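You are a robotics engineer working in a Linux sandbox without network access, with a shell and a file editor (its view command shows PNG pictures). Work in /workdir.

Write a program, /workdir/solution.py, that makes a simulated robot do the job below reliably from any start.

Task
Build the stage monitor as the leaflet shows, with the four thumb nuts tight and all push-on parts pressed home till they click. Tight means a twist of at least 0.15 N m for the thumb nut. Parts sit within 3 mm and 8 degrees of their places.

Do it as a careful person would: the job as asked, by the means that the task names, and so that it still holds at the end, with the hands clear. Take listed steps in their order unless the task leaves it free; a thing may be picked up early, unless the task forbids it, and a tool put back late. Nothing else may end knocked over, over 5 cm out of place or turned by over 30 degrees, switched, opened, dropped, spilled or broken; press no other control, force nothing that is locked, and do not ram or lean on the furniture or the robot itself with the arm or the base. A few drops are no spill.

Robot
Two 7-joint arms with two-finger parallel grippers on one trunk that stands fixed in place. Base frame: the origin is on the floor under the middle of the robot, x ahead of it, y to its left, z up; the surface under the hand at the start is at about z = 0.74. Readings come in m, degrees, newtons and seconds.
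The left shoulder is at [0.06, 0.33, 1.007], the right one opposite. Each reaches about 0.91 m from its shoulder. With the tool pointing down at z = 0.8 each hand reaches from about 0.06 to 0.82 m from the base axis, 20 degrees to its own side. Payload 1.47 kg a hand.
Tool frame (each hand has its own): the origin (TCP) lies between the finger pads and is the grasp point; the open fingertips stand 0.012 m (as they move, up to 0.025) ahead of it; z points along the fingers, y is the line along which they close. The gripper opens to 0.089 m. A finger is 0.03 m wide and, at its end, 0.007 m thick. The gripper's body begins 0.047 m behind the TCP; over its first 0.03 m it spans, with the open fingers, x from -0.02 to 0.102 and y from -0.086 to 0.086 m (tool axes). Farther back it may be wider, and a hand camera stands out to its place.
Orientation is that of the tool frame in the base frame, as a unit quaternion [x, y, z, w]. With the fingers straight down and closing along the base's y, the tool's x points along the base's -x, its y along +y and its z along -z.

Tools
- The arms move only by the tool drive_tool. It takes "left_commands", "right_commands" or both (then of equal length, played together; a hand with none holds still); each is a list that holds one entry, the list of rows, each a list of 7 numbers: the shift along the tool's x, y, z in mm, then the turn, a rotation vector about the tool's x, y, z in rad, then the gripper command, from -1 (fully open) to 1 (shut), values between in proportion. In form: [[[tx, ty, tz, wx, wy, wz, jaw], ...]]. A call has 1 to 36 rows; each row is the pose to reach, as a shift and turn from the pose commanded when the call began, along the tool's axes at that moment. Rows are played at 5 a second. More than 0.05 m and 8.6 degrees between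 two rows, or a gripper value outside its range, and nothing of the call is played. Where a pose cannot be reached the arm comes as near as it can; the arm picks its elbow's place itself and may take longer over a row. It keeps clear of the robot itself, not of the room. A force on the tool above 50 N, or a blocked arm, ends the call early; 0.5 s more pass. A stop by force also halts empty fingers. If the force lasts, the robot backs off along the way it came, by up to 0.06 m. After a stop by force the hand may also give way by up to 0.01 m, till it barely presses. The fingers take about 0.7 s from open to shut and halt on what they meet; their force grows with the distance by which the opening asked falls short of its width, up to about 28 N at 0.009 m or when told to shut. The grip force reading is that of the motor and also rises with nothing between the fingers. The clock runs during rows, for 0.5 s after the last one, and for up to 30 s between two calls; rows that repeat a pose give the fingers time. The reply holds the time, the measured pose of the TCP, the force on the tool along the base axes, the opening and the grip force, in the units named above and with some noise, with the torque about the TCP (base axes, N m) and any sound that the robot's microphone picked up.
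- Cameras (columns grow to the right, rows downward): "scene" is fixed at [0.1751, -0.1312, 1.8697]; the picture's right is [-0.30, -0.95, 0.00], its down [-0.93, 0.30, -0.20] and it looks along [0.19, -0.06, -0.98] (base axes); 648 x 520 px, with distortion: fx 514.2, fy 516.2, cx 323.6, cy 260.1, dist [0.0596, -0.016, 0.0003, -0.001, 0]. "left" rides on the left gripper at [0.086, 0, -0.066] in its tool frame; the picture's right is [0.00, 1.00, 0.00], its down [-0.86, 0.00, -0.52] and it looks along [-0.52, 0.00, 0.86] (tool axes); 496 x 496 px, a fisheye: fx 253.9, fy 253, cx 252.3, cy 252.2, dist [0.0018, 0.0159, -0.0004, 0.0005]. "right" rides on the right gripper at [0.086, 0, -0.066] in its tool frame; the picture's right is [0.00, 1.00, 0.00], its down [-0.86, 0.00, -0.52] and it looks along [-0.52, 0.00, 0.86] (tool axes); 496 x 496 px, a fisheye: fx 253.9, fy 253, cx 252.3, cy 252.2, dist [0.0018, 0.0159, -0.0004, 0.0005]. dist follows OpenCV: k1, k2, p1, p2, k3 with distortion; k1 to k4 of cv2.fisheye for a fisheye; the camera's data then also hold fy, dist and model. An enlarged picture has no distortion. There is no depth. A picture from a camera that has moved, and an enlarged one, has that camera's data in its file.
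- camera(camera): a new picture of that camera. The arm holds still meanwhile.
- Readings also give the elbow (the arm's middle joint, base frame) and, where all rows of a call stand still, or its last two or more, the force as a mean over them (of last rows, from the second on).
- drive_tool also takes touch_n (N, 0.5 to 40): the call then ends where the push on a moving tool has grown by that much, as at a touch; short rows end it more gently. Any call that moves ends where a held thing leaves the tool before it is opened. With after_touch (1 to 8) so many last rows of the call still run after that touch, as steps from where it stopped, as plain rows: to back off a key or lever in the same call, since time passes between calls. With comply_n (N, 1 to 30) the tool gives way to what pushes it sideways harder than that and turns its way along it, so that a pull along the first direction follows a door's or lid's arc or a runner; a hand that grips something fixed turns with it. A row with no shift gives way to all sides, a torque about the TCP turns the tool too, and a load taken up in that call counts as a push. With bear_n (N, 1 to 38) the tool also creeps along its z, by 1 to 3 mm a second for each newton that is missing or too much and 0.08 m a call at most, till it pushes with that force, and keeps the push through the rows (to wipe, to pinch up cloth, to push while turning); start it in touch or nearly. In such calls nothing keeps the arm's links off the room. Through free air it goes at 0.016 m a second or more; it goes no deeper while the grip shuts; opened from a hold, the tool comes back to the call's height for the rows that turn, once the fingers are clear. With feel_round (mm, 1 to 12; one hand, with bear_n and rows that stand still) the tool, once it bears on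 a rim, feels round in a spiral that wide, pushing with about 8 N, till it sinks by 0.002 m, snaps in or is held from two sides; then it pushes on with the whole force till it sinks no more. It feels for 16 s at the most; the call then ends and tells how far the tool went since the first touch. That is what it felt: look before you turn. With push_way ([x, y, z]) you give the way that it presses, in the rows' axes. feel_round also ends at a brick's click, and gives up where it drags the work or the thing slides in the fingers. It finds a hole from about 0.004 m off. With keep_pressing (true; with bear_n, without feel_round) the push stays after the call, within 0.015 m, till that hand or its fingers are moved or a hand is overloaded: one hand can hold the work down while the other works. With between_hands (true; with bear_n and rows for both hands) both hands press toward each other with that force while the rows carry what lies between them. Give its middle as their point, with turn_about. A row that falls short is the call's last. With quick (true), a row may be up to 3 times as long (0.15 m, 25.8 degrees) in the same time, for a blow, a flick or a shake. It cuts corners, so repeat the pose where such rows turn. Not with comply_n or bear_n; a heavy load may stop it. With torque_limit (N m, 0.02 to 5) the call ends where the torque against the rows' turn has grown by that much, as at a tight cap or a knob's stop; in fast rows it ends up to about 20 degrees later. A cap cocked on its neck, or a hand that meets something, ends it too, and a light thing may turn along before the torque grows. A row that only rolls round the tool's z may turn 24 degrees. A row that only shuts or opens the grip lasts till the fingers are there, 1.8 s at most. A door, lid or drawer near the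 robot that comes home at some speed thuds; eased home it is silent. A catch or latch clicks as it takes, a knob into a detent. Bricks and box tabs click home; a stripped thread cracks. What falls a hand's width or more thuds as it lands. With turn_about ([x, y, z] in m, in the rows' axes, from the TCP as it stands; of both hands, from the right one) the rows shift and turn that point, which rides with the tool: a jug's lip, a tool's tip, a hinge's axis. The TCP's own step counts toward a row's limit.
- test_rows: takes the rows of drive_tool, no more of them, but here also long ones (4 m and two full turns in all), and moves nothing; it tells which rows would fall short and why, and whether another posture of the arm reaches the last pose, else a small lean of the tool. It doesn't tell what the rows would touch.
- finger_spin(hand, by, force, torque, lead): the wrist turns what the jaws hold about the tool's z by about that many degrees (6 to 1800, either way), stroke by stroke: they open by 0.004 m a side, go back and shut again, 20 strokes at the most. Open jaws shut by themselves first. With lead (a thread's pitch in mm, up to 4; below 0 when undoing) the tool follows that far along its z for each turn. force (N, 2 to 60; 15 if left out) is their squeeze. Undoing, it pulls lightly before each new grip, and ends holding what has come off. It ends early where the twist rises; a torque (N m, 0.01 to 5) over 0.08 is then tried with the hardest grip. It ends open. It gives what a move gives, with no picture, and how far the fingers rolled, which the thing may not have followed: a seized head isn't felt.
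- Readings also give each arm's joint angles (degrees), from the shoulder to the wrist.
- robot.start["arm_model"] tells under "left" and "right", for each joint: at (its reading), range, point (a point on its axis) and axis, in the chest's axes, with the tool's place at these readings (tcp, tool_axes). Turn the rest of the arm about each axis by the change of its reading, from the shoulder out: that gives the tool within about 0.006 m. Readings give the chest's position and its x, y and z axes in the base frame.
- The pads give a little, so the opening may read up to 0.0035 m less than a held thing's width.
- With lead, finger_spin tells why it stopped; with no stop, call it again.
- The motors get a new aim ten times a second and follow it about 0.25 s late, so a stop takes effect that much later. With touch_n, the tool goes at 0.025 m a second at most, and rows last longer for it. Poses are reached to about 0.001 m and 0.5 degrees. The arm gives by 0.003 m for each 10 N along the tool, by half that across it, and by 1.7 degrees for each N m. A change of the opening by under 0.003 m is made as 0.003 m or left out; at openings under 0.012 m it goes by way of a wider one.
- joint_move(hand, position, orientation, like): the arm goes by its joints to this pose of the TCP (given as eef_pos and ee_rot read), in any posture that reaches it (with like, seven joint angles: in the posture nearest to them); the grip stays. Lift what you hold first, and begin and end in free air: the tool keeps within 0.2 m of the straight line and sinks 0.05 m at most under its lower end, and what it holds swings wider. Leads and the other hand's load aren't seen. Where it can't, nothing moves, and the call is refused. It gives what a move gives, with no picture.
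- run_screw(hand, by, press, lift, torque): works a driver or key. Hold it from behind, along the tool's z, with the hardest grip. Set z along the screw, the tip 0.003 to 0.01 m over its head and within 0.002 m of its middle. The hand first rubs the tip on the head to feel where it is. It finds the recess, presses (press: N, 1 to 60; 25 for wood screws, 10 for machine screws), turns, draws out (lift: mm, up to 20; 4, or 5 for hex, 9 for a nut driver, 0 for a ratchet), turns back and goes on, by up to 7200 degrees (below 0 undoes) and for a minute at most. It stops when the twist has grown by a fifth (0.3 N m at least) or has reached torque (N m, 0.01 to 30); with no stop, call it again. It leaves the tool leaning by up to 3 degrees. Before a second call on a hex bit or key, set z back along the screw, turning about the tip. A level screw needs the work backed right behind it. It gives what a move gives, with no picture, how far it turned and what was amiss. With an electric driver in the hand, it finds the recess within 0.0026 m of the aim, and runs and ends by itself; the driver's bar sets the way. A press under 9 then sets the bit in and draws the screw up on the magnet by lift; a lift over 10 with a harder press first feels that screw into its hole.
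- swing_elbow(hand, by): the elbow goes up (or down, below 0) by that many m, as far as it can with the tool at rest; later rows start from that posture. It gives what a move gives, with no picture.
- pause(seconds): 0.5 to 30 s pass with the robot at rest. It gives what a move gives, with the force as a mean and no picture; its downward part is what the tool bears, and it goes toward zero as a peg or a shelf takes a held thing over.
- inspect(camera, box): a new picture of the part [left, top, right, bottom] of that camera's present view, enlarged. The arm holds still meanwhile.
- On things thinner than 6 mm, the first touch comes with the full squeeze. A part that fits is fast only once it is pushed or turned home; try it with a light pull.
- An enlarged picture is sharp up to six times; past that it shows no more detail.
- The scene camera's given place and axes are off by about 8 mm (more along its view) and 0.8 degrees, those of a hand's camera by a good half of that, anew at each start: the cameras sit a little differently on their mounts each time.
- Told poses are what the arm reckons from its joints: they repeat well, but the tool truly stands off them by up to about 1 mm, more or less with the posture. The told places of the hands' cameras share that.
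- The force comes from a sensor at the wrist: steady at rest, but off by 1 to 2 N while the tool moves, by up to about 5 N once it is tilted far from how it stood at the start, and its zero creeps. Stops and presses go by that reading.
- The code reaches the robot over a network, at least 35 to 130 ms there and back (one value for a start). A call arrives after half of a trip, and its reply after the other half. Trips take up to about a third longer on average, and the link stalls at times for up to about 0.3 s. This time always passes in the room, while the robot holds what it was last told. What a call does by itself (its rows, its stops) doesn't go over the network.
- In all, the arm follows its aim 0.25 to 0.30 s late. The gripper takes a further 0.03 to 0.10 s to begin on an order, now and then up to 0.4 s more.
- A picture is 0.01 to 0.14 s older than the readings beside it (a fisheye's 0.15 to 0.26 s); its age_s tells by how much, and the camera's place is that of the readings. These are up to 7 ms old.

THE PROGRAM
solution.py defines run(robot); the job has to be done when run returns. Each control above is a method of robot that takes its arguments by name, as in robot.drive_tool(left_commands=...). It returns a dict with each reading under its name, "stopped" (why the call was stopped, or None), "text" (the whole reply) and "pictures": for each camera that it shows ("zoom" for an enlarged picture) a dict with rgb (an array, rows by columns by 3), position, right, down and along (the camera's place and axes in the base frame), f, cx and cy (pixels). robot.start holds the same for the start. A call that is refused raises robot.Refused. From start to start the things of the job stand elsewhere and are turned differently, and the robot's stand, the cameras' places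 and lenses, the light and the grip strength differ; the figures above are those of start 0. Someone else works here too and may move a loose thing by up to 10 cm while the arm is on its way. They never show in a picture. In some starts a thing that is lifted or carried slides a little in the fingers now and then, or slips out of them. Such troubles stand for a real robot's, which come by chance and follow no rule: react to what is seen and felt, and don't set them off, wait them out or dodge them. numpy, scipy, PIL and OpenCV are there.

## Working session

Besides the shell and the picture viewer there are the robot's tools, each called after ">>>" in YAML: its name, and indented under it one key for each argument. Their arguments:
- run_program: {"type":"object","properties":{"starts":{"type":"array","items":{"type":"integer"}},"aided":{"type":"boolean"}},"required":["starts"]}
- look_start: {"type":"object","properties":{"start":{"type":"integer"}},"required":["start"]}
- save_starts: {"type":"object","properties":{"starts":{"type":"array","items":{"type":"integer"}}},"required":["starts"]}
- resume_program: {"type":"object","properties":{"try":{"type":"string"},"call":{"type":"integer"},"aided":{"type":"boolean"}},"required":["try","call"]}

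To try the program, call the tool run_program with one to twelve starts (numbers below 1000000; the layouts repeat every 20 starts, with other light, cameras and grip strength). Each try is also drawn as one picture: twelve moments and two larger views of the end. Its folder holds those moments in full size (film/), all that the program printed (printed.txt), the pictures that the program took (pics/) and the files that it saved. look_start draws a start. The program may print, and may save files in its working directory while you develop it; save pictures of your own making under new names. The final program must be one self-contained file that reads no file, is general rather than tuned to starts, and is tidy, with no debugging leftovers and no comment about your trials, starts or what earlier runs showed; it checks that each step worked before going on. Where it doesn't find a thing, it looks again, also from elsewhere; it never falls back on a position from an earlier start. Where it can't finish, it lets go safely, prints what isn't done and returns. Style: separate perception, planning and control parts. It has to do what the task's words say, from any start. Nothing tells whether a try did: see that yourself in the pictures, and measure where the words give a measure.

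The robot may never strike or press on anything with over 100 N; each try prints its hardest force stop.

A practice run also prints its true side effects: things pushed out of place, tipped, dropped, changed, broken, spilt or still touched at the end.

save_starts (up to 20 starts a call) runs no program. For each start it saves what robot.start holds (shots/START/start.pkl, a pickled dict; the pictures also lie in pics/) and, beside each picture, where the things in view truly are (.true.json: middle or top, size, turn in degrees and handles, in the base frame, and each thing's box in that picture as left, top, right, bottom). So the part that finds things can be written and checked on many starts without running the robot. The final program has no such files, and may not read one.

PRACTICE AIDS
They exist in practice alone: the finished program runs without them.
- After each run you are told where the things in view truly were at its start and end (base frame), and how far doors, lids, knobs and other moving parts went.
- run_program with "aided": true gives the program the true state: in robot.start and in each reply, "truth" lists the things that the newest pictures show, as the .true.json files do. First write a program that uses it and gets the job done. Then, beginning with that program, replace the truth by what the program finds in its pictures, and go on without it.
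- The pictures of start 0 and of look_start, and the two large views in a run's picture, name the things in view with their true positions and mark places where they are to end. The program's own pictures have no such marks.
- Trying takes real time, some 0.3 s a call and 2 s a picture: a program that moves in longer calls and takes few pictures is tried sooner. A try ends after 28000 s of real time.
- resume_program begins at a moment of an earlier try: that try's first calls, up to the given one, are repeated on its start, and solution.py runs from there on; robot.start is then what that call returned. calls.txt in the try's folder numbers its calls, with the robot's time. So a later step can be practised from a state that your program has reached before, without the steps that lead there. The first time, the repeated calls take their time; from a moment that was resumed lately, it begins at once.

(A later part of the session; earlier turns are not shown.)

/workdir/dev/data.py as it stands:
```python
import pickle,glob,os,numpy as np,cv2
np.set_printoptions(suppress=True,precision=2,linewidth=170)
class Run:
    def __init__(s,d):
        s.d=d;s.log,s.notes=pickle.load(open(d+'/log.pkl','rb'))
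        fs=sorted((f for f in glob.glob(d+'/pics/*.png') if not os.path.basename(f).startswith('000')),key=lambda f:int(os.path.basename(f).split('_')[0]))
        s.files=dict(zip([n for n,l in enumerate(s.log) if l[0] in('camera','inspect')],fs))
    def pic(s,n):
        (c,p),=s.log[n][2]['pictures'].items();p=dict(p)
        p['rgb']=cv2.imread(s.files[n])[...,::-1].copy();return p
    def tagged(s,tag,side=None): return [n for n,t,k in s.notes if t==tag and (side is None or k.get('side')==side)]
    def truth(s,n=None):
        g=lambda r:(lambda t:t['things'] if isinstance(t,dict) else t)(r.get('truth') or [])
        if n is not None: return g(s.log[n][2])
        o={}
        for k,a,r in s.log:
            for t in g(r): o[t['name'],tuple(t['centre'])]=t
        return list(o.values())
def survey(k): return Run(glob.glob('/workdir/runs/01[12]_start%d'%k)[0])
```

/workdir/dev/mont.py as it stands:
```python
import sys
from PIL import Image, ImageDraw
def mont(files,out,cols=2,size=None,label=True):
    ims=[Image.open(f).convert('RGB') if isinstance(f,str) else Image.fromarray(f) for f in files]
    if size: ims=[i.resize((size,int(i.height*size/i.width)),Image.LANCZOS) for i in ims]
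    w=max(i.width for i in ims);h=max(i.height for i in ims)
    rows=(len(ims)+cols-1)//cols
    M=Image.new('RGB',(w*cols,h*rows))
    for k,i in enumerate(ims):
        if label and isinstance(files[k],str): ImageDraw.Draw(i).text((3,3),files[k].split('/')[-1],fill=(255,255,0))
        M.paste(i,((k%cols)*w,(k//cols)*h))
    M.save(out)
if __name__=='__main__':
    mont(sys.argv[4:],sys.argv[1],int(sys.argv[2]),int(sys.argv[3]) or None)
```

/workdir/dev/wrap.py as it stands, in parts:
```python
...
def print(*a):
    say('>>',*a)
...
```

```bash
cd /workdir; cat src/e_hand.py
```

```text
# ======================================================================================
# Control
# ======================================================================================

class Hand:
    """Moves one arm and its gripper, and keeps their latest readings."""

    def __init__(self, robot, side):
        self.robot, self.side = robot, side
        self.arm, self.camera = Arm(robot.start, side), Camera(robot, side)
        self.jaw, self.clicks, self.parked = -1.0, 0, False
        self.read(robot.start)
        self.aim = self.pose  # the pose that was last commanded

    def read(self, reply):
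        self.pose = Pose(reply[f"{self.side}_eef_pos"],
                         Rotation.from_quat(reply[f"{self.side}_ee_rot"]).as_matrix())
        self.joints = np.array(reply[f"{self.side}_joint angles"])
        self.gap = reply[f"{self.side}_finger_gap"]
        self.clicks += sum(text.count("snap") for text in reply["text"].splitlines()
                           if text.startswith("heard"))

    def order(self, control, aim, **arguments):
        """Calls a control that leads to aim (None if unknown); tells why it stopped, if it did."""
        try:
            reply = getattr(self.robot, control)(**arguments)
        except self.robot.Refused as refusal:
            if control == "joint_move":
                self.arm.refusals.append(aim.p)
            raise Refusal(f"the {self.side} arm refused a move: {refusal}") from refusal
        self.read(reply)
        stopped = reply["stopped"] or ("out of reach" if "out of reach" in reply["text"] else "")
        self.aim = self.pose if stopped or aim is None else aim
        return stopped

    def drive(self, poses, **options):
        """Goes through the poses; tells why it stopped early, if so."""
        empty = self.jaw < 1 or self.gap < 3 * MM
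        while poses:
            batch = poses[:36]
            steps = [self.aim.inverse() @ pose for pose in batch]
            rows = [[*(step.p / MM).tolist(), *Rotation.from_matrix(step.R).as_rotvec().tolist(),
                     self.jaw] for step in steps]
            stopped = self.order("drive_tool", None if "bear_n" in options else batch[-1],
                                 **{f"{self.side}_commands": [rows]}, **options)
            if empty and "left the tool" in stopped:
                # What open fingers have pressed on counts as held till they leave it.
                nearest = np.argmin([np.linalg.norm(pose.p - self.pose.p) for pose in batch])
                poses, empty = poses[nearest:], False
            elif stopped:
                return stopped
            else:
                poses = poses[36:]
        return ""

    def expect(self, stopped, *reasons):
        """Tells whether a move stopped early for one of the reasons; any other is a mishap."""
        if stopped and not any(reason in stopped for reason in reasons):
            raise Mishap(f"the {self.side} hand's move ended early: {stopped}")
        return bool(stopped)

    def follow(self, poses):
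        """Goes through the poses in free air and comes to rest."""
        goal = poses[-1]
        for tolerance in (1.5 * MM, 6 * MM):
            self.expect(self.drive([*poses, goal]))
            if np.linalg.norm(self.pose.p - goal.p) < tolerance:
                return
            # A push leaves the commanded pose off the one that was read; in free air they agree.
            self.aim, poses = self.pose, line(self.pose, goal, 0.03)
        raise Mishap(f"the {self.side} hand fell short of its aim")

    def glide(self, goal, step=0.03):
        self.follow(line(self.aim, goal, step))

    def swing(self, goal, joints):
        """Goes by the joints. If that meets something, the hand is drawn in for a tighter arc."""
        stopped = self.order("joint_move", goal, hand=self.side, like=joints.tolist(),
                             position=goal.p.tolist(),
                             orientation=Rotation.from_matrix(goal.R).as_quat().tolist())
        if stopped:
            self.feel(self.pose.shifted(0.1 * self.arm.inward(self.pose.p)), 15, 5 * MM)
        self.expect(stopped)

    def feel(self, goal, force, step=3 * MM):
        """Moves toward the goal till it is there or pushes with the force; tells if it touched."""
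        stopped = self.drive([*line(self.aim, goal, step), goal], touch_n=force)
        return self.expect(stopped, "changed by as much", "passed its limit")

    def feel_round(self, force, radius):
        """Bears down and circles till the load drops into its hole."""
        self.drive([self.aim] * 3, bear_n=force, feel_round=radius / MM,
                   push_way=(-UP @ self.aim.R).tolist())

    def push_down(self, force):
        """Pushes slowly up to the force or, with None, up to the arm's own limit of 50 N."""
        poses = [self.aim.shifted(-UP * depth) for depth in np.linspace(0, 0.045, 36)]
        stopped = self.drive(poses, **({"touch_n": force} if force else {}))
        self.expect(stopped, "changed by as much", "passed its limit", "blocked")

    def set_gap(self, gap):
        self.jaw = float(np.clip(1 - 2 * gap / FULL_GAP, -1, 1))
        self.drive([self.aim] * 2)

    def holds(self, grip):
        return self.jaw == 1 and -grip.give < self.gap - grip.width < 2.5 * MM

    def screw(self, torque, pitch):
        """Turns what the fingers hold clockwise for a while; tells if the torque was reached."""
        stopped = self.order("finger_spin", None, hand=self.side, by=1800, force=15, torque=torque,
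                             lead=pitch)
        self.jaw = float(np.clip(1 - 2 * self.gap / FULL_GAP, -1, 1))
        return self.expect(stopped, "torque asked")

    def look(self):
        self.order("pause", self.aim, seconds=0.5)
        return self.camera.glance(self.pose, self.gap)

    @property
    def shape(self):
        return hand_shape(round(self.gap, 3))

    @property
    def is_low(self):
        return self.pose(self.shape)[:, 2].min() < SWING_HEIGHT - 0.01


class Crew:
    """Both hands; moves them about the bench, one at a time."""

    def __init__(self, robot, bench):
        self.bench = bench
        self.hands = {side: Hand(robot, side) for side in TRAYS}
        self.planner = Planner({side: hand.arm for side, hand in self.hands.items()}, bench)
        self.working = self.hands["right"]

    @property
    def clicks(self):
        return sum(hand.clicks for hand in self.hands.values())

    def call(self, side):
        """The hand of that side, with the other one out of its way."""
        for hand in self.hands.values():
            if hand.side != side and not hand.parked:
                for pose, joints in self.planner.parking(hand.side):
                    self.swing(hand, pose, joints)
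                hand.parked = True
        self.working = self.wake(side)
        return self.working

    def wake(self, side):
        """The hand of that side, turned in again if it was parked."""
        hand = self.hands[side]
        was_parked, hand.parked = hand.parked, False
        for pose, joints in self.planner.parking(side)[:-1] if was_parked else ():
            hand.swing(pose, joints)
        return hand

    def carry(self, hand, goal, joints, load=()):
        """Goes to the goal over whatever is in the way; load is points of what is held."""
        shape = np.vstack([hand.shape, np.reshape(load, (-1, 3))])
        hand.follow(self.planner.route(hand.side, hand.aim, hand.joints, goal, joints, shape))

    def lower(self, hand, goal, joints, load=()):
        """Like carry, but feels its way down at the end; tells whether it touched something."""
        self.carry(hand, goal.shifted(UP * 0.03), joints, load)
        return hand.feel(goal, 8, 5 * MM)

    def rise(self, hand):
        if hand.is_low:
            self.carry(hand, *self.planner.gate(hand.side, hand.aim, round(hand.gap, 3)))

    def back_off(self, hand):
        """Draws a hand gently out of what it has met: up, backward or toward its shoulder."""
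        for way in (UP, -hand.pose.axis, unit(hand.arm.shoulder - hand.pose.p)):
            with suppress(Mishap):
                if not hand.is_low or not hand.feel(hand.pose.shifted(way * 0.04), 15, 5 * MM):
                    return

    def swing(self, hand, goal, joints):
        self.rise(hand)
        hand.swing(goal, joints)

    def approach(self, stance, gap):
        """Brings the empty hand well above the stance, with that opening."""
        hand = self.call(stance.side)
        self.rise(hand)
        hand.set_gap(gap)
        hand.swing(*self.planner.gate(stance.side, stance.tool, gap))
        return hand

    def look_at(self, target, heading, height, side=None):
        """A camera after a look down on the target, or None if no arm can get there."""
        for side in [side] if side else self.planner.sides(target):
            if vantage := self.planner.vantage(side, target, heading, height):
                hand = self.call(side)
                with suppress(Refusal):
                    self.swing(hand, *vantage)
                    hand.look()
                    return hand.camera
        return None

    def look_round(self, target):
        """Yields a camera after each of several close looks at the target from different sides."""
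        return filter(None, (self.look_at(target, heading, max(target[2] + 0.15, 0.955))
                             for heading in (180, 60, -60, 120, -120, 0)))
```

```bash
cd /workdir; grep -a '^# ' runs/028_start222/log.txt | awk '/==== guard bar/{f=1} f' | cut -c1-200 | sed -n 1,100p
```

```text
# ==== guard bar (0, 39, -11) call 367 t 1134
# PICK l [467 4 771] t0 c0.6(g0.2 p0.0 u0.3) gap20 h1/0 t0/0 lift0.0
# sight guard bar [374] s0.82 [-1.2 0.2 -0.3] [-0.1 -0.0 -0.0] at [465.4 4.1 770.6] t0
# sight guard bar [374, 379] s0.85 [0.7 0.1 0.3] [0.1 0.1 0.1] at [466.1 4.2 770.9] t0
#    feel 5 short 0.1 side [-0.4 -0.2] 
# DROPPED guard bar [458 -53 884] t0 s1.00 row 3 y 196 gap 0.0
# >> guard bar: dropped on purpose
# LETGO guard bar [458 -53 884] t0 s1.00 above aim 32.5
# ==== guard bar (0, 39, -11) call 385 t 1162
# study guard bar [443 -52 763] t0 s0.64 [410, 417] -> guard bar [440 -30 781] t15 s0.61 | ['guard bar [441 -48 761] t166 s0.69'] 8.1s
# admit guard bar [440 -30 781] t15 s0.61
# search [0.46 -0.05 0.74] 68s missing [] weak ['guard bar [440 -30 781] t15 s0.61']
# PICK l [440 -30 781] t15 c1.5(g0.8 p0.3 u0.3) gap20 h1/0 t15/0 lift0.0
# sight guard bar [428] s0.44 [-0.9 0.3 -0.0] [-0.3 -0.5 -0.1] at [438.7 -29.9 781.0] t15
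# sight guard bar [428, 433] s0.45 [-0.3 0.1 0.1] [0.3 -0.7 0.1] at [438.4 -29.8 781.2] t15
#    feel 5 short -0.1 side [-0.2 0.1] 
# >> guard bar: the fingers did not close on it
# ==== guard bar (0, 39, -11) call 437 t 1282
# study guard bar [451 -59 756] t128 s0.52 [482, 489] -> guard bar [449 -37 880] t15 s0.55 | ['guard bar [447 -40 873] t15 s0.55'] 10.2s
# study guard bar [509 -132 851] t71 s0.37 [499, 503, 507] -> guard bar [536 -118 871] t20 s0.29 | ['guard bar [537 -146 883] t19 s0.28'] 17.1s
# search [0.44 -0.03 0.74] 86s missing ['guard bar'] weak []
# study guard bar [446 -61 751] t71 s0.43 [553, 560] -> guard bar [446 -33 882] t1 s0.52 | ['guard bar [442 -35 874] t1 s0.49'] 11.4s
# study guard bar [371 -132 851] t71 s0.42 [570, 574, 578] -> guard bar [357 -135 863] t13 s0.36 | ['guard bar [355 -144 857] t162 s0.41'] 15.5s
# study guard bar [371 -132 851] t70 s0.38 [582, 586, 590] -> guard bar [357 -135 864] t13 s0.38 | ['guard bar [355 -144 857] t162 s0.42'] 16.0s
# search [0.44 -0.03 0.74] 110s missing ['guard bar'] weak []
# ALL ROUND
# study guard bar [670 -89 751] t71 s0.51 [606, 616, 620] -> guard bar [677 -114 748] t81 s0.48 | ['guard bar [677 -113 755] t113 s0.48'] 21.9s
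# search [0.42 0.12 0.74] 54s missing ['guard bar'] weak []
# search [0.42 0.10 0.74] 31s missing ['guard bar'] weak []
# study guard bar [384 143 762] t130 s0.55 [645, 649, 653] -> guard bar [388 137 764] t48 s0.32 | ['guard bar [381 125 768] t6 s0.28'] 13.1s
# study guard bar [331 142 756] t112 s0.50 [657, 661, 665] -> guard bar [354 145 751] t82 s0.30 | ['guard bar [321 141 759] t37 s0.27'] 15.0s
# search [0.32 0.25 0.74] 62s missing ['guard bar'] weak []
# >> guard bar: out of time
# ==== guard bar (0, 39, -11) call 668 t 1888
# PICK l [507 238 751] t111 c0.0(g0.8 p3.3 u0.0) gap20 h-179/0 t0/45 lift0.0
# sight guard bar [673] s0.80 [-0.4 -0.4 -0.1] [0.5 -0.2 0.1] at [506.6 237.6 750.9] t111
# sight guard bar [673, 678] s0.79 [0.2 -0.2 0.2] [0.8 0.2 0.1] at [506.8 237.4 751.0] t110
#    feel 5 short -0.0 side [0.4 0.0] 
# sight_load guard bar [684] s0.53 [-0.6 0.2 -0.1] [-0.8 -0.9 -0.2] at [397.5 1.6 957.9] t64
# sight_load guard bar [684] s0.73 [-0.7 0.9 0.1] [-3.4 -0.4 -0.8] at [397.1 0.3 957.7] t62
# sight_load guard bar [684] s0.43 [-1.2 0.0 -0.1] [-0.7 -0.3 0.8] at [397.1 1.8 954.5] t65
# sight_load guard bar [684] s0.40 [-0.9 0.2 -0.2] [4.2 0.5 -0.6] at [396.9 2.3 953.2] t70
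# hand_over guard bar [690] s0.45 [0.3 0.8 0.5] [-0.5 0.3 -0.4] at [397.1 2.9 958.9] t67
#    feel 5 short 0.6 side [0.5 0.1] 
# hand_over guard bar [690, 694] s0.67 [-0.2 0.3 0.3] [-1.0 0.3 -1.3] at [397.0 3.9 960.2] t68
#    feel 5 short 0.2 side [-0.1 -0.5] 
# fit cabinet [704] s0.98 [0.2 0.5 0.2] [0.0 0.0 0.0] at [440.6 -206.0 798.7] t0
# fit cabinet [704] s0.98 [0.2 0.5 0.2] [0.0 0.0 0.0] at [440.6 -206.0 798.7] t0
# fit cabinet [704] s0.98 [0.0 0.0 0.0] [0.0 0.0 0.0] at [440.6 -205.9 798.7] t0
# sight_load guard bar [705] s0.92 [0.2 0.1 -0.1] [-0.0 -0.7 0.0] at [440.4 -167.5 869.3] t1
#    feel 4 short 3.4 side [-0.1 0.4] T
# LETGO guard bar [440 -167 854] t0 s1.00 above aim 2.1
# fit cabinet [713] s0.99 [-0.6 -0.3 0.0] [0.0 0.0 -0.1] at [440.0 -206.3 798.5] t0
# fit cabinet [713] s0.99 [-0.6 -0.3 0.0] [0.0 0.0 -0.1] at [440.0 -206.3 798.5] t0
# fit cabinet [713] s0.99 [0.0 0.0 0.0] [0.0 0.0 -0.0] at [440.0 -206.3 798.5] t0
# seated guard bar 714 True s0.84 [0.1 0.5 2.2] t0.3
#    feel 4 short 7.0 side [0.4 0.2] T
# gauge 2.0 clicks 0
#    feel 4 short 6.0 side [-0.5 0.2] T
# gauge 1.0 clicks 1
# fit cabinet [724] s1.00 [0.0 0.1 -0.0] [0.0 0.0 -0.0] at [440.0 -206.3 798.5] t0
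# fit cabinet [724] s1.00 [0.0 0.1 -0.0] [0.0 0.0 0.0] at [440.0 -206.3 798.5] t0
# fit cabinet [724] s1.00 [0.0 0.0 -0.0] [0.0 0.0 -0.0] at [440.0 -206.3 798.5] t0
# seated guard bar 725 True s0.79 [0.3 -0.0 0.5] t0.1
# STEP OK guard bar 844
# OUT OF TIME
# >> Not done: the guard bar at (0, 85) mm on the cabinet is not fitted.
# wall 3448 sim 1978 calls 725
```

```bash
cd /workdir; cat > /tmp/t2.py <<'E'
from rv import *
import glob,re
for d in sorted(glob.glob('/workdir/runs/02[4678]_*')):
    try: r=Run(d)
    except Exception as e: print(d,e);continue
    last=None
    for n,(name,args,rep) in enumerate(x[:3] for x in r.log):
        if not isinstance(rep,dict): continue
        if rep.get('truth'):
            last=[x for x in rep['truth'] if x['name']=='guard bar']
        if name=='drive_tool':
            for side in('left','right'):
                rows=args.get(side+'_commands')
                if rows and len(rows[0])==2 and rows[0][0][6]==1 and not any(abs(v)>1e-6 for v in rows[0][0][:6]) and last:
                    p=np.array(rep[side+'_eef_pos']);R=Rotation.from_quat(rep[side+'_ee_rot']).as_matrix()
                    b=min(last,key=lambda x:np.linalg.norm(np.array(x['centre'])-p))
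                    g=rep[side+'_finger_gap']
                    if np.linalg.norm(np.array(b['centre'])-p)<.08 and .003<g<.016 and (b['tilt']>10 and b['centre'][2]<.9):
                        print(d[-12:],n,side,'gap %.1f'%(g*1e3),'F %.0f'%rep[side+'_finger_force'],'bar tilt',b['tilt'],'tool roll %.0f'%np.degrees(np.arcsin(R[2,1])),'dist %.0f'%(1e3*np.linalg.norm((np.array(b['centre'])-p)[:2])))
E
dev/py /tmp/t2.py | cut -c1-200
```

```text
026_start201 521 left gap 14.1 F 28 bar tilt 132 tool roll 0 dist 72
026_start201 561 left gap 10.3 F 28 bar tilt 94 tool roll -0 dist 37
026_start203 590 left gap 9.9 F 28 bar tilt 90 tool roll 0 dist 28
026_start205 457 left gap 9.2 F 28 bar tilt 86 tool roll -0 dist 13
026_start205 506 left gap 10.0 F 28 bar tilt 88 tool roll 0 dist 29
026_start205 597 right gap 14.0 F 28 bar tilt 87 tool roll 8 dist 74
026_start205 639 left gap 10.5 F 28 bar tilt 94 tool roll 0 dist 28
026_start208 590 left gap 14.0 F 28 bar tilt 79 tool roll 0 dist 74
026_start208 610 left gap 14.0 F 29 bar tilt 56 tool roll 3 dist 72
026_start210 535 left gap 14.0 F 28 bar tilt 180 tool roll -1 dist 72
026_start210 575 left gap 10.4 F 28 bar tilt 94 tool roll 0 dist 29
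026_start211 424 left gap 9.2 F 28 bar tilt 95 tool roll 0 dist 25
026_start211 482 left gap 7.9 F 28 bar tilt 78 tool roll 0 dist 73
026_start211 535 left gap 12.1 F 28 bar tilt 78 tool roll -0 dist 73
026_start213 463 left gap 9.9 F 28 bar tilt 91 tool roll 0 dist 38
026_start213 521 left gap 14.0 F 28 bar tilt 119 tool roll -3 dist 72
026_start213 561 left gap 10.4 F 28 bar tilt 94 tool roll 0 dist 27
026_start215 526 left gap 10.4 F 28 bar tilt 83 tool roll -0 dist 37
026_start217 493 right gap 10.5 F 28 bar tilt 88 tool roll -6 dist 45
026_start217 535 left gap 10.5 F 28 bar tilt 94 tool roll -0 dist 29
026_start217 596 left gap 13.7 F 28 bar tilt 180 tool roll 0 dist 74
026_start217 637 left gap 10.5 F 28 bar tilt 94 tool roll 0 dist 28
026_start219 488 right gap 9.3 F 28 bar tilt 25 tool roll -25 dist 34
028_start222 680 left gap 12.4 F 28 bar tilt 110 tool roll 0 dist 28
028_start223 478 left gap 12.9 F 28 bar tilt 65 tool roll 0 dist 44
028_start223 524 left gap 10.1 F 29 bar tilt 89 tool roll -0 dist 28
028_start223 590 left gap 12.9 F 28 bar tilt 65 tool roll 0 dist 44
028_start223 636 left gap 12.9 F 28 bar tilt 64 tool roll -0 dist 27
028_start227 498 left gap 13.9 F 28 bar tilt 180 tool roll -0 dist 73
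028_start227 538 left gap 10.4 F 28 bar tilt 93 tool roll -0 dist 29
028_start231 486 left gap 10.2 F 28 bar tilt 94 tool roll -0 dist 29
028_start235 514 left gap 9.9 F 28 bar tilt 88 tool roll 0 dist 32
028_start235 555 left gap 10.4 F 28 bar tilt 94 tool roll -0 dist 28
028_start235 613 left gap 14.0 F 28 bar tilt 180 tool roll 0 dist 73
028_start235 653 left gap 10.4 F 28 bar tilt 94 tool roll -0 dist 27
028_start238 497 left gap 10.4 F 28 bar tilt 94 tool roll -0 dist 28
028_start238 607 left gap 10.4 F 28 bar tilt 94 tool roll 0 dist 28
```

```bash
cd /workdir; cat src/c2_find.py
```

```text
def plan_view(view, centre, half, grain):
    """The picture laid on the level plane through centre, and where it shows that plane."""
    count = int(np.ceil(half / grain))
    ticks = (np.arange(4 * count + 2) - 2 * count - 0.5) * grain / 2
    x, y = np.meshgrid(ticks, ticks)
    points = view.camera.local(centre + np.dstack([x, y, np.zeros_like(x)]))
    pixels = view.pixels(points)
    rgb = cv2.resize(view.colours(pixels), None, fx=0.5, fy=0.5, interpolation=cv2.INTER_AREA)
    return rgb, view.frames(pixels[::2, ::2]) & view.unhidden(points[::2, ::2], 5 * MM)


def edge_directions(rgb, tone):
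    """Per pixel a complex number of size up to 1: the way out of the tone's material.

    Where the tone has no sign, the two sides are alike, so the angle is doubled.
    """
    layers = np.maximum(tone.measure(rgb), tone.least)
    down, right = np.gradient(cv2.GaussianBlur(np.float32(layers), (0, 0), 1.1), axis=(0, 1))
    slope = -(right + 1j * down)
    if not tone.signed:
        squared = (slope ** 2).mean(-1)
        return squared / (abs(squared) + 0.012 ** 2)
    return slope / np.hypot(abs(slope), 0.02)


def resting_poses(kind, rest, centre, along=None):
    """The kind with its middle over centre, at rest on the level of centre.

    It comes in every heading or, with along, in those that lie about along that bearing.
    """
    tilt, lift = rest
    span = 360 if tilt % 180 else kind.symmetry
    count = int(np.ceil(np.radians(span) * kind.size / (2.4 * kind.grain))) or 1
    for yaw in np.arange(count) * span / count:
        if along is None or abs(wrap(2 * (yaw - along))) < 2 * 15:
            R = turn_z(yaw) @ turn([np.radians(tilt), 0, 0])
            foot = 0 if kind is CABINET else (kind.corners @ R.T)[:, 2].min()
            yield Pose(centre - np.r_[(R @ kind.middle)[:2], foot - lift * MM], R)


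def stencils(kind, pose, eye, plane, wing):
    """By tone, the edge directions that the kind would show in a plan view round plane."""
    def laid_flat(points):
        points = pose(points)
        flat = eye + (points - eye) * (plane[2] - eye[2]) / (points[:, 2:] - eye[2]) - plane
        return (flat[:, 0] + 1j * flat[:, 1]) / kind.grain

    patches = [patch for patch in kind.looks(pose)[0] if patch.shows_to(pose.local(eye))]
    drawn = {patch.tone: np.zeros((2 * wing + 1,) * 2, complex) for patch in patches}
    for patch in patches:
        points, outward = outline(patch.pieces, pose.local(eye), kind.grain, patch.behind)
        at = laid_flat(points)
        along = laid_flat(points + np.cross(unit(points - pose.local(eye)), outward) * MM) - at
        cells = [np.clip(np.rint(v).astype(int) + wing, 0, 2 * wing) for v in (at.imag, at.real)]
        across = 1j * along / abs(along)
        np.add.at(drawn[patch.tone], tuple(cells), across if patch.tone.signed else across ** 2)
    total = sum(abs(stencil).sum() for stencil in drawn.values())
    return {tone: stencil / total for tone, stencil in drawn.items()}


def two_layers(image):
    return np.float32(np.dstack([image.real, image.imag]))


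def match(kind, view, centre, radius, least, rests=None, along=None):
    """Guesses at the kind in the square round centre whose outlines score at least so much."""
    plane = centre + UP * max(kind.middle[2], 0)
    wing = int(1.5 * kind.size / kind.grain) + 2
    rgb, shown = plan_view(view, plane, radius + wing * kind.grain, kind.grain)
    main = kind.patches[0].tone
    if main.signed and (shown & (main.measure(rgb) > main.least + 0.08)).sum() < 20:
        return []
    fields = {tone: two_layers(edge_directions(rgb, tone) * shown)
              for tone in {patch.tone for patch in (*kind.patches, *kind.lying)}}
    guesses = []
    for rest in rests or kind.rests:
        poses = list(resting_poses(kind, rest, centre, along))
        scores = np.array([
            sum(cv2.matchTemplate(fields[tone], two_layers(stencil), cv2.TM_CCORR)
                for tone, stencil in stencils(kind, pose, view.camera.p, plane, wing).items())
            for pose in poses])
        peaks = scores >= ndimage.maximum_filter(scores, (9, 7, 7),
                                                 mode=("wrap", "nearest", "nearest"))
        for k, i, j in np.argwhere(peaks & (scores > least)):
            shift = (np.array([j, i]) - scores.shape[1] // 2) * kind.grain
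            guesses.append(Thing(kind, poses[k].shifted([*shift, 0]), scores[k, i, j]))
    return sorted(guesses, key=lambda guess: -guess.support)


def match_circle(kind, view, centre):
    """For each blob that may be the plate's circle, leaning any way, the poses that explain it."""
    (tone, radius, height), eye, found = kind.circle, view.camera.p, []
    rgb, shown = plan_view(view, centre, 0.28, kind.grain)
    blobs = np.uint8(shown & (tone.measure(rgb) > tone.least + 0.08))
    for contour in cv2.findContours(blobs, cv2.RETR_LIST, cv2.CHAIN_APPROX_NONE)[0]:
        if cv2.contourArea(contour) < (radius * MM / kind.grain) ** 2:
            continue
        points = centre + np.c_[contour[:, 0] - len(rgb) // 2, np.zeros(len(contour))] * kind.grain
        sight = Pose(eye, turn_onto(UP, unit(points.mean(0) - eye)))
        rays = sight.local(points)
        rays /= rays[:, 2:]
        middle, (minor, major), angle = cv2.fitEllipse(np.float32(rays[:, :2]))
        spokes = (rays - np.r_[middle, 1]) @ turn_z(angle)
        radii = np.linalg.norm(spokes[:, :2] / (minor, major), axis=1)
        place, slant = np.r_[middle, 1] * 2 * radius * MM / major, np.arccos(min(minor / major, 1))
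        if radii.std() < 0.03 and TABLE - 0.03 < sight(place)[2] < CABINET_TOP + 0.06:
            turns = [turn_z(angle) @ turn((0, np.pi + lean, 0)) @ turn_z(spin)
                     for lean in (slant, -slant) for spin in range(0, kind.symmetry, 15)]
            found.append([sight @ Pose(place, R) @ Pose(-UP * height * MM) for R in turns])
    return found


def refine(thing, views, reach, rise=1.5):
    """A thing at rest, fitted to the views; it may be higher or lower than thought by rise mm."""
    lean = 8 if 15 < thing.tilt < 165 else 1 if thing.kind.hold else 0
    return adjust(thing, views, Pose(thing.middle), (10, 10, rise, lean, lean, 8), reach)


def identify(thing, view, level, rests):
    """Fits of that kind, at rest on that level, where a close view shows the thing; best first."""
    kind, fits, ray = thing.kind, [], thing.middle - view.camera.p
    along = thing.pose.heading if kind is BAR else None
    for rest in rests:
        height = next(resting_poses(kind, rest, UP * level))(kind.middle)[2]
        centre = np.r_[(view.camera.p + ray * (height - view.camera.p[2]) / ray[2])[:2], level]
        guesses = match(kind, view, centre, 0.008 + kind.size / 5, 0.2, [rest], along)
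        fits += [refine(guess, [view], 2.2 * kind.grain) for guess in guesses[:3]
                 if guess.support > guesses[0].support - 0.15]
    return sorted(fits, key=oddness)


def oddness(thing):
    """Lower for a better fit; of two that look alike, the one that is the right way up wins."""
    return thing.tilt / 1800 - thing.support


def mouth_contrast(thing, view):
    """How clearly the mouth of the underside shows anywhere near the middle of that face."""
    centres = block(*[np.arange(-3.5, 3.6, 0.2)] * 2, (0,))[:, None]
    inner, outer = (ANY.measure(view.colours(view.project(thing.pose(centres + ring(radius, 0)))))
                    for radius in thing.kind.mouth)
    return np.percentile(np.linalg.norm(inner - outer, axis=-1), 40, axis=1).max()


def is_reversed(thing, view):
    """Whether the end of a small part that a close view shows is in fact its other one."""
    slant = angle_between(thing.pose.axis, view.camera.p - thing.middle)
    if not thing.kind.mouth or 62 < slant < 118:
        return False
    if slant < 90:
        return mouth_contrast(thing.reversed, view) > 0.21
    return mouth_contrast(thing, view) < 0.17


def triangulate(thing, views, level):
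    """The thing in whatever poses agree with close views from several sides; best first."""
    kind, starts = thing.kind, [thing]
    steepest = 180 if kind is BAR else max(tilt for tilt, _ in (*kind.rests, *kind.tumbles))
    rests = [(tilt, 0) for tilt in range(0, 181, 20) if tilt < steepest + 20]
    for view in views:
        for fit in identify(thing, view, level, rests)[:8 if kind is BAR else 3]:
            nearer = unit(view.camera.p - fit.middle)
            starts += [Thing(kind, fit.pose.shifted(nearer * step * MM)) for step in (0, 6, 12, 20)]
    fits = [adjust(start, views, Pose(start.middle), (5, 5, 5, 15, 15, 15), 4 * MM)
            for start in starts]
    return sorted(fits, key=oddness)


def find_leaflet(views, cabinet):
    """The leaflet that stands behind the cabinet, known by its white margins, or None."""
    grain, half = 4 * MM, 0.32
    centre = cabinet.at_height(TABLE).p + (0.14 + half, 0, 0)
    margins = False
    for view in views:
        rgb, shown = plan_view(view, centre, half, grain)
        level = rgb.min(-1)
        grey = shown & (level > 0.8 * rgb.max(-1)) & (level > 0.6 * WOOD.min())
        busy = cv2.morphologyEx(np.log(level + 20), cv2.MORPH_GRADIENT, np.ones((3, 3))) > 0.15
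        thin = level > 1.25 * cv2.morphologyEx(level, cv2.MORPH_OPEN, np.ones((9, 9)))
        margins |= grey & busy & thin
    groups = ndimage.label(ndimage.binary_dilation(margins, iterations=2))[0] * margins
    sizes = np.bincount(groups.ravel())[1:]
    if not len(sizes) or sizes.max() < 300:
        return None
    cells = np.argwhere(groups == sizes.argmax() + 1)[:, ::-1] - len(margins) // 2
    points = centre + np.c_[cells * grain, np.zeros(len(cells))]

    def foot(heading):
        local = points @ turn_z(heading)
        return local[local[:, 0] < np.percentile(local[:, 0], 0.3) + 0.012]

    heading = max(np.arange(-35, 35.1, 0.5), key=lambda heading: len(foot(heading)))
    low, high = foot(heading).min(0), foot(heading).max(0)
    return Thing(LEAFLET, Pose(R=turn_z(heading)) @ Pose((low[0], (low[1] + high[1]) / 2, TABLE)))
```

```bash
cd /workdir; cat src/c3_bench.py src/f_scout.py
```

```text
class Camera:
    """The camera of one hand, with what has been learnt about its mount and its colours."""

    def __init__(self, robot, side):
        self.robot, self.side = robot, side
        self.mount, self.gains = np.zeros(6), np.ones(3)
        self.wide = None

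    def glance(self, tool, gap):
        picture = self.robot.camera(camera=self.side)["pictures"][self.side]
        self.wide = View(picture, tool, gap, self.mount, self.gains)
        return self.wide

    def zoom(self, point, half):
        """An enlarged view of a ball round the point, from where the last glance was taken."""
        wide, edge = self.wide, len(self.wide.rgb)
        seen = wide.camera.local(point)
        pixels = wide.pixels(seen + ring(half / MM, 0) @ turn_onto(UP, unit(seen)).T)
        radius = np.clip(np.ptp(pixels, axis=0).max() / 2, 0.07 * edge, 0.36 * edge)
        centre = np.clip((pixels.min(0) + pixels.max(0)) / 2, radius, edge - radius)
        box = [int(value) for value in (*(centre - radius), *(centre + radius))]
        picture = self.robot.inspect(camera=self.side, box=box)["pictures"]["zoom"]
        return View(picture, wide.tool, wide.gap, self.mount, self.gains)

    def close_up(self, thing):
        return self.zoom(thing.middle, thing.kind.size + 0.015)


FAINT_SUPPORT, AMPLE_SUPPORT = 0.35, 0.75


def clash(a, b, view):
    """Whether two things lay claim to the same spot of a picture."""
    def within(thing, other):
        core = view.project(thing.pose(thing.kind.core))
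        return any(beyond_hull(view.project(piece), core) < 0 for piece in other.pieces)

    return (a.kind is b.kind or a.kind.size <= b.kind.size) and within(a, b) or (
        (a.kind is b.kind or b.kind.size < a.kind.size) and within(b, a))


class Bench:
    """What is known of the table: the cabinet, the leaflet, the trays and the parts."""

    def __init__(self):
        self.cabinet, self.leaflet, self.area = None, None, None
        self.cabinet_lost = False  # the last look did not show it where it was
        self.trays = {}
        self.shoved = set()  # the sides on which the tray has been pushed off the cabinet
        self.loose = []
        self.doubts = []  # loose things that are still to be seen from other sides
        self.phantoms = []  # what other sides did not bear out
        self.built = []  # the kind and seat of each part that is in place
        self.last_seen = None  # where the part that was last worked on was, as far as is known

    def seat(self, place):
        return self.cabinet @ Pose(np.array(place) * MM)

    @property
    def fitted(self):
        return [Thing(kind, self.seat(place)) for kind, place in self.built]

    @property
    def tall(self):
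        return [Thing(CABINET, self.cabinet), *filter(None, [self.leaflet])]

    def pieces(self, without=None):
        if self.cabinet is None:
            return []
        things = [*self.tall, *self.trays.values(), *self.loose, *self.fitted]
        return [self.area.pose(KEEP_OUT),
                *(piece for thing in things if thing is not without for piece in thing.pieces)]

    def of_kind(self, kind):
        return [thing for thing in self.loose if thing.kind is kind]

    def has_at(self, kind, point):
        """Whether a part of the kind is known to be at that point."""
        return any(thing.kind is kind and np.linalg.norm(thing.middle - point) < 8 * MM
                   for thing in self.loose + self.fitted)

    def missing(self, kind):
        return kind.count - sum(thing.kind is kind for thing in self.loose + self.fitted)

    def forget(self, thing):
        self.loose = [other for other in self.loose if other is not thing]

    def distrust(self, thing):
        """Forgets a thing that could not be taken; the next search passes over an unlikely one."""
        self.forget(thing)
        if thing.has_tumbled:
            self.phantoms.append(replace(thing, support=0))

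    def level(self, point):
        """The height of the surface under a point."""
        if Thing(CABINET, self.cabinet).covers(point):
            return CABINET_TOP
        tray = self.trays.get(TRAYS["left" if self.cabinet.local(point)[1] > 0 else "right"])
        return TRAY_FLOOR if tray is None or tray.covers(point) else TABLE

    def sight_cabinet(self, view, point, in_front=(), guesses=()):
        """Takes the cabinet's pose anew, so that it agrees with this camera round the point.

        It is looked for near where it was and at the guesses. Tells whether the view bears it out.
        """
        was = Pose(self.cabinet.at_height(CABINET_TOP).p, turn_z(self.cabinet.heading))
        hiding = [was.local(piece) for thing in (*self.fitted, *in_front) for piece in thing.pieces]
        patches = [replace(patch, behind=hiding) for patch in CABINET.patches]
        kind = replace(CABINET, patches=patches)

        def fit(pose, shift, spin, reach):
            return adjust(Thing(kind, pose), [view], Pose(pose(was.local(point))),
                          (shift, shift, 1, 0, 0, spin), reach * MM)

        def better(now, start, margin):
            moved = fit(fit(start, 8, 3, 16).pose, 4, 2, 5)
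            return moved if moved.support > now.support + margin else now

        now = better(fit(was, 2, 0.5, 3), was, 0.03)
        if now.support < 0.8:
            for start in [*guesses, *map(was.shifted, ring(14, 0, count=6))]:
                now = better(now, start, 0.12)
        self.cabinet_lost = now.support < 0.5
        if not self.cabinet_lost:
            self.cabinet = now.pose
        return not self.cabinet_lost

    def shows_seated(self, camera, kind, place):
        """Whether a close view shows the part straight in its seat, if not yet home."""
        seat = self.seat(place)
        view = camera.close_up(Thing(kind, seat))
        starts = [Thing(kind.seated, seat.shifted(UP * rise))
                  for rise in np.arange(0, kind.play + 5 * MM, 2.5 * MM)]
        fits = [adjust(start, [view], Pose(start.middle), (2, 2, 1.5, 1, 1, 1), 4 * MM)
                for start in starts]

        def offset(thing):
            return seat.local(thing.middle) - kind.middle

        fit = max(fits, key=lambda thing: thing.support - np.hypot(*offset(thing)[:2]) / 0.02)
        return (fit.support > kind.least_support and fit.tilt < 6
                and np.hypot(*offset(fit)[:2]) < 3.5 * MM and offset(fit)[2] < kind.play + MM)

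    def hides(self, thing, view, aside=0):
        """Whether something large hides the thing from the camera, or from that many mm aside."""
        eyes = view.camera.p + ring(aside, 0, count=8)
        rays = np.linspace(thing.pose(thing.kind.core), eyes, 80).reshape(-1, 3)
        return any(other.covers(rays[rays[:, 2] < other.top[2]]).any() for other in self.tall
                   if other.kind is LEAFLET or thing.middle[2] < CABINET_TOP - 0.03)

    def in_plain_view(self, thing, view):
        """Whether the thing is in the work area, near enough, and hidden by nothing large."""
        middle, seen = thing.middle, view.camera.local(thing.middle)
        return (self.area.covers(middle) and not self.hides(thing, view)
                and angle_between(middle - view.camera.p, -UP) < 48
                and view.frames(view.pixels(seen)) and view.unhidden(seen, 0.01))

    def find_tray(self, camera, kind, centre):
        guesses = match(kind, camera.wide, np.r_[centre[:2], TABLE], 0.14, 0.3)[:3]
        if guesses:
            view = camera.close_up(guesses[0])
            tray = best(refine(guess, [view], 0.008, rise=0.5) for guess in guesses)
            if tray.support > 0.25:
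                self.trays[kind] = tray

    def check(self, camera):
        """Forgets the loose things that are no longer where they were."""
        for thing in self.loose:
            if self.in_plain_view(thing, camera.wide):
                now = refine(thing, [camera.close_up(thing)], 4 * MM, rise=1)
                if now.support < 0.5 * thing.support:
                    self.forget(thing)

    def search_racks(self, camera):
        """A bar can only stand upright in its rack."""
        for tray in self.trays.values():
            for seat in tray.kind.seats:
                guess = Thing(BAR, tray.pose @ Pose(np.array(seat) * MM))
                if self.missing(BAR) and self.in_plain_view(guess, camera.wide):
                    view = camera.close_up(guess)
                    thing = best(refine(Thing(BAR, guess.pose @ Pose((0, aside * MM, 0))), [view],
                                        2 * MM, rise=1) for aside in (0, -2, 2, -4, 4))
                    if thing.support > 0.6:
                        self.admit(thing, camera.wide)

    def search_walls(self, camera):
        """A bar that has fallen may stand against the cabinet, either way up."""
        foot, guesses = self.cabinet.at_height(TABLE), []
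        for across, along in enumerate((foot.heading + 90, foot.heading)):
            for guess in match(BAR, camera.wide, foot.p, 0.18, 0.3, PROPPED, along):
                nearest = abs(foot.local(guess.pose(BAR.corners))[:, across]).min()
                if (abs(nearest - CABINET.corners[:, across].max()) < 5 * MM
                        and self.in_plain_view(guess, camera.wide)):
                    guesses.append(guess)
        fits = [fit for guess in sorted(guesses, key=lambda guess: -guess.support)[:3]
                for fit in identify(guess, camera.close_up(guess), TABLE, PROPPED)]
        if fits and best(fits).support > BAR.least_support:
            self.doubts.append(best(fits))

    def search_leaning(self, camera, kind, centre):
        """A plate that has fallen may rest on other things at any height and slope."""
        for poses in match_circle(kind, camera.wide, centre):
            guesses = [Thing(kind, pose) for pose in poses]
            if self.in_plain_view(guesses[0], camera.wide):
                view = camera.close_up(guesses[0])
                thing = best(adjust(guess, [view], Pose(guess.middle), (8, 8, 15, 10, 10, 10),
                                    10 * MM) for guess in guesses)
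                if thing.support > FAINT_SUPPORT:
                    self.doubts.append(thing)

    def search(self, camera, kind, centre, thorough):
        """Looks for missing things of the kind on the level of centre, in the squares round it."""
        if kind is BAR:
            self.search_racks(camera)
        if not self.missing(kind):
            return
        half, wide, rests = 0.125, camera.wide, [*kind.rests, *kind.tumbles * thorough]
        guesses = [guess for x, y in itertools.product((-half, half), repeat=2)
                   for guess in match(kind, wide, centre + (x, y, 0), half, 0.3, rests)]
        on_top = centre[2] > CABINET_TOP - 0.01
        looks, tried, faint = self.missing(kind) + 5, [], []
        for guess in sorted(guesses, key=lambda guess: -guess.support):
            if len(tried) == looks or not self.missing(kind):
                break
            known = [thing for thing in self.loose + self.fitted + self.phantoms
                     if thing.kind is kind or thing.support > AMPLE_SUPPORT
                     and (thing.kind.size < 0.05 or not on_top)]
            level = self.level(guess.pose(kind.core))
            if ((level == CABINET_TOP) == on_top and self.in_plain_view(guess, wide)
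                    and not any(clash(guess, other, wide) for other in known + tried)):
                tried.append(guess)
                for thing in identify(guess, camera.close_up(guess), level, rests)[:1]:
                    if thing.support > AMPLE_SUPPORT and not thorough:
                        self.admit(thing, wide)
                    elif thing.support > FAINT_SUPPORT and not self.hides(thing, wide):
                        faint.append(thing)
        self.doubts += sorted(faint, key=lambda thing: -thing.support)[:self.missing(kind) + 1]

    def admit(self, thing, view):
        """Takes the thing in, in place of any that explain the same spot less well."""
        rivals = [other for other in self.loose if clash(thing, other, view)]
        rivals += [other for other in self.fitted if other.kind is not GASKET
                   and np.linalg.norm(other.middle - thing.middle) < 8 * MM]
        if self.missing(thing.kind) and all(thing.support > one.support + 0.1 for one in rivals):
            self.loose = [other for other in self.loose if other not in rivals] + [thing]


# ======================================================================================
# The job
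# ======================================================================================

class Scout:
    """Sends the hands' cameras round the table to find what is on it."""

    # In the base frame: x, y, the tool's heading and the hand.
    OVERVIEWS = [(0.5, -0.25, 180, "right"), (0.45, -0.2, -90, "right"), (0.5, 0.1, 180, "left"),
                 (0.45, -0.5, 180, "right")]
    # Over the cabinet: the way along it, the tool's heading and its height.
    CALIBRATION_VIEWS = [(0, 180, 1.05), (-0.07, -90, 0.98), (0.05, 0, 1.05), (0.07, 90, 0.98),
                         (-0.05, -135, 1.0)]
    # From a tray's middle: ahead, away from the cabinet, the tool's heading and its height.
    TRAY_VIEWS = [(0, 0.03, 180, 1.05), (0, 0, 0, 1.0), (-0.1, 0.15, 180, 1.0),
                  (0.1, 0.15, 180, 1.0), (0.14, -0.1, 180, 1.0), (-0.14, -0.1, 90, 1.0),
                  (0, 0, -90, 0.96)]
    # From the cabinet's middle: ahead, to the left and the tool's heading.
    CABINET_VIEWS = [(0, 0, 180), (0, 0, 0), (-0.15, -0.07, 180), (-0.15, 0.07, 180),
                     (0.15, -0.05, -90), (0.15, 0.05, 90)]
    MOST_VAIN_ROUNDS = 3

    def __init__(self, crew):
        self.crew, self.bench = crew, crew.bench
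        self.calibrated = set()
        self.leads = []  # places where parts have gone missing, the latest first
        self.vain_rounds = Counter()  # by kind, how often it has looked everywhere without success

    def get_bearings(self):
        """Finds the cabinet, calibrates both cameras on it, and finds the trays and the parts."""
        for side in TRAYS:
            if side not in self.calibrated:
                if not self.calibrated:
                    self.find_cabinet()
                self.calibrate(side)
                self.survey_tray(SEARCH_ORDER, side, self.TRAY_VIEWS[0], thorough=False)
        self.find(SEARCH_ORDER)

    def take_stock(self, side):
        """Finds a tray that has been moved anew, and the parts in it."""
        tray = self.bench.trays[TRAYS[side]]
        self.bench.loose = [thing for thing in self.bench.loose if not tray.covers(thing.middle)]
        self.survey_tray(SEARCH_ORDER, side, self.TRAY_VIEWS[0], thorough=False)
        self.find(SEARCH_ORDER)

    def find_cabinet(self):
        bench = self.bench
        for x, y, heading, side in self.OVERVIEWS:
            centre = np.array([x, y, CABINET_TOP])
            camera = self.crew.look_at(centre, heading, 1.1, side)
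            if camera is None:
                continue
            guesses = match(CABINET, camera.wide, centre, 0.22, 0.2 if bench.built else 0.35)
            poses = [guess.pose for guess in guesses[:4]]
            if poses and not self.calibrated:
                bench.cabinet, bench.area = poses[0], Thing(WORK_AREA, poses[0])
                return
            poses = [pose for pose in poses if abs(wrap(pose.heading - bench.cabinet.heading)) < 60]
            if poses and bench.sight_cabinet(camera.wide, bench.cabinet.p, guesses=poses):
                return
        raise Mishap("the cabinet is not to be seen")

    def calibrate(self, side):
        """Learns how the camera sits on its mount, and where the cabinet is, from several sides."""
        bench, hand, wides, views = self.bench, self.crew.call(side), [], []
        hand.set_gap(0)
        hand.camera.mount = np.zeros(6)
        for along, heading, height in self.CALIBRATION_VIEWS:
            if camera := self.crew.look_at(bench.cabinet((0, along, 0)), heading, height, side):
                if not wides:
                    camera.gains = camera.wide.gains = colour_gains(camera.wide, bench.cabinet)
                wides.append(camera.wide)
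                views += [camera.zoom(bench.cabinet((0, y, 0)), 0.11) for y in (-0.075, 0.075)]
        spread = 2 * MM if self.calibrated else 10 * MM
        mount, cabinet, support = calibrate(views, bench.cabinet, spread)
        if np.median(support) < 0.4:
            self.calibrated.clear()
            raise Mishap(f"the {side} camera does not show the cabinet clearly")
        hand.camera.mount, bench.cabinet = mount, cabinet
        bench.leaflet = bench.leaflet or find_leaflet(wides, cabinet)
        self.calibrated.add(side)

    def find(self, kinds):
        """Looks for the missing parts of these kinds where they were lost, and then all round."""
        bench = self.bench
        kinds = [kind for kind in kinds if self.vain_rounds[kind] < self.MOST_VAIN_ROUNDS]
        if bench.last_seen is not None:
            self.leads, bench.last_seen = [bench.last_seen, *self.leads[:1]], None
        for lead, heading in itertools.product(self.leads, (180, 0)):
            if self.lacks(kinds):
                level = bench.level(lead)
                self.survey(kinds, np.r_[lead[:2], level], heading, level + 0.25)
        # After a round in vain, the parts that are at hand are used up before the next one.
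        urgent = [kind for kind in kinds if not (self.vain_rounds[kind] and bench.of_kind(kind))]
        self.look_all_round(urgent)
        self.vain_rounds.update(filter(bench.missing, urgent))
        bench.phantoms.clear()
        if not self.lacks(kinds):
            self.leads = []

    def lacks(self, kinds, side=None):
        return any(self.bench.missing(kind) for kind in kinds if side in (None, kind.side))

    def look_all_round(self, kinds):
        """Searches the whole table till nothing is missing, the likeliest places first."""
        views = self.TRAY_VIEWS if self.leads else [*self.TRAY_VIEWS[1:], self.TRAY_VIEWS[0]]
        skipped = []
        for side, view in itertools.product(TRAYS, views):
            if self.lacks(kinds, side):
                self.survey_tray(kinds, side, view)
            else:
                skipped.append((side, view))
        for x, y, heading in self.CABINET_VIEWS:
            if self.lacks(kinds):
                target = self.bench.cabinet((x, y, 0))
                self.survey(kinds, np.r_[target[:2], self.bench.level(target)], heading, 1.05)
        for side, view in skipped:
            if self.lacks(kinds):
                self.survey_tray(kinds, side, view)

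    def survey_tray(self, kinds, side, view, thorough=True):
        bench, outward = self.bench, 1 if side == "left" else -1
        ahead, away, heading, height = view
        tray = bench.trays.get(TRAYS[side])
        middle = tray.pose.p if tray else bench.area.pose((0, 0.3 * outward, 0))
        target = np.array([middle[0] + ahead, middle[1] + away * outward, TRAY_FLOOR])
        if camera := self.crew.look_at(target, heading, height, side):
            if tray is None or view is self.TRAY_VIEWS[0]:
                bench.find_tray(camera, TRAYS[side], middle)
            self.search(kinds, camera, target, thorough)

    def survey(self, kinds, target, heading, height):
        if camera := self.crew.look_at(target, heading, height):
            self.search(kinds, camera, target, thorough=True)

    def search(self, kinds, camera, target, thorough):
        """Searches the camera's view round the target for missing parts of these kinds.

        A thorough search also takes in the cabinet's top and things that have tumbled.
        Parts of other kinds are noted where they are plain to see.
        """
        bench = self.bench
        near_cabinet = np.linalg.norm((target - bench.cabinet.p)[:2]) < 0.25
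        bench.check(camera)
        for kind in SEARCH_ORDER:
            sought = thorough and kind in kinds
            if sought or kind.side == camera.side:
                bench.search(camera, kind, np.r_[target[:2], TRAY_FLOOR], sought)
            if sought and kind.circle and bench.missing(kind):
                bench.search_leaning(camera, kind, target)
            if sought and near_cabinet:
                bench.search(camera, kind, bench.cabinet.at_height(CABINET_TOP).p, sought)
            if sought and near_cabinet and kind is BAR and bench.missing(kind):
                bench.search_walls(camera)
        doubts, bench.doubts, wide = bench.doubts, [], camera.wide
        for doubt in sorted(doubts, key=lambda doubt: -doubt.support):
            if (doubt.kind in kinds and bench.missing(doubt.kind)
                    and not any(clash(doubt, thing, wide) for thing in bench.loose)):
                self.study(doubt, wide)

    def study(self, doubt, wide):
        """Takes in a thing that one view suggests, if close looks from three sides bear it out."""
        cameras = (camera for camera in self.crew.look_round(doubt.middle)
                   if not self.bench.hides(doubt, camera.wide, aside=20))
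        views = [camera.close_up(doubt) for camera in itertools.islice(cameras, 3)]
        fits = triangulate(doubt, views, self.bench.level(doubt.middle)) if views else [doubt]
        thing = next((fit for fit in fits if not self.bench.has_at(fit.kind, fit.middle)), fits[0])
        if (thing.support > thing.kind.least_support + self.caution(thing)
                and not all(self.bench.hides(thing, view) for view in views)):
            self.bench.admit(thing, wide)
        else:
            self.bench.phantoms.append(replace(doubt, support=0))

    def caution(self, thing):
        """The extra support that a tumbled shiny part needs, as glints can look like one.

        It is less near where the part was lost, and after each search that was in vain.
        But any straight edge looks much like a bar that stands.
        """
        if not (thing.has_tumbled and thing.kind.shiny):
            return 0
        distances = [np.linalg.norm((thing.middle - lead)[:2]) for lead in self.leads]
        extra = np.interp(min(distances, default=np.inf), (0.06, 0.15), (0.07, 0.19))
        stands = thing.kind is BAR and abs(thing.pose.axis[2]) > 0.7
        return max(extra - 0.08 * self.vain_rounds[thing.kind], 0.1 * stands)

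    def confirm(self, kind, place):
        """Whether a look from one side or another shows the part in its seat."""
        for _ in range(2):
            sighted = False
            for camera in itertools.islice(self.crew.look_round(self.bench.seat(place).p), 3):
                sighted |= self.bench.sight_cabinet(camera.wide, self.bench.seat(place).p)
                if self.bench.shows_seated(camera, kind, place):
                    return True
            if sighted:
                break
            self.find_cabinet()
        return False
```

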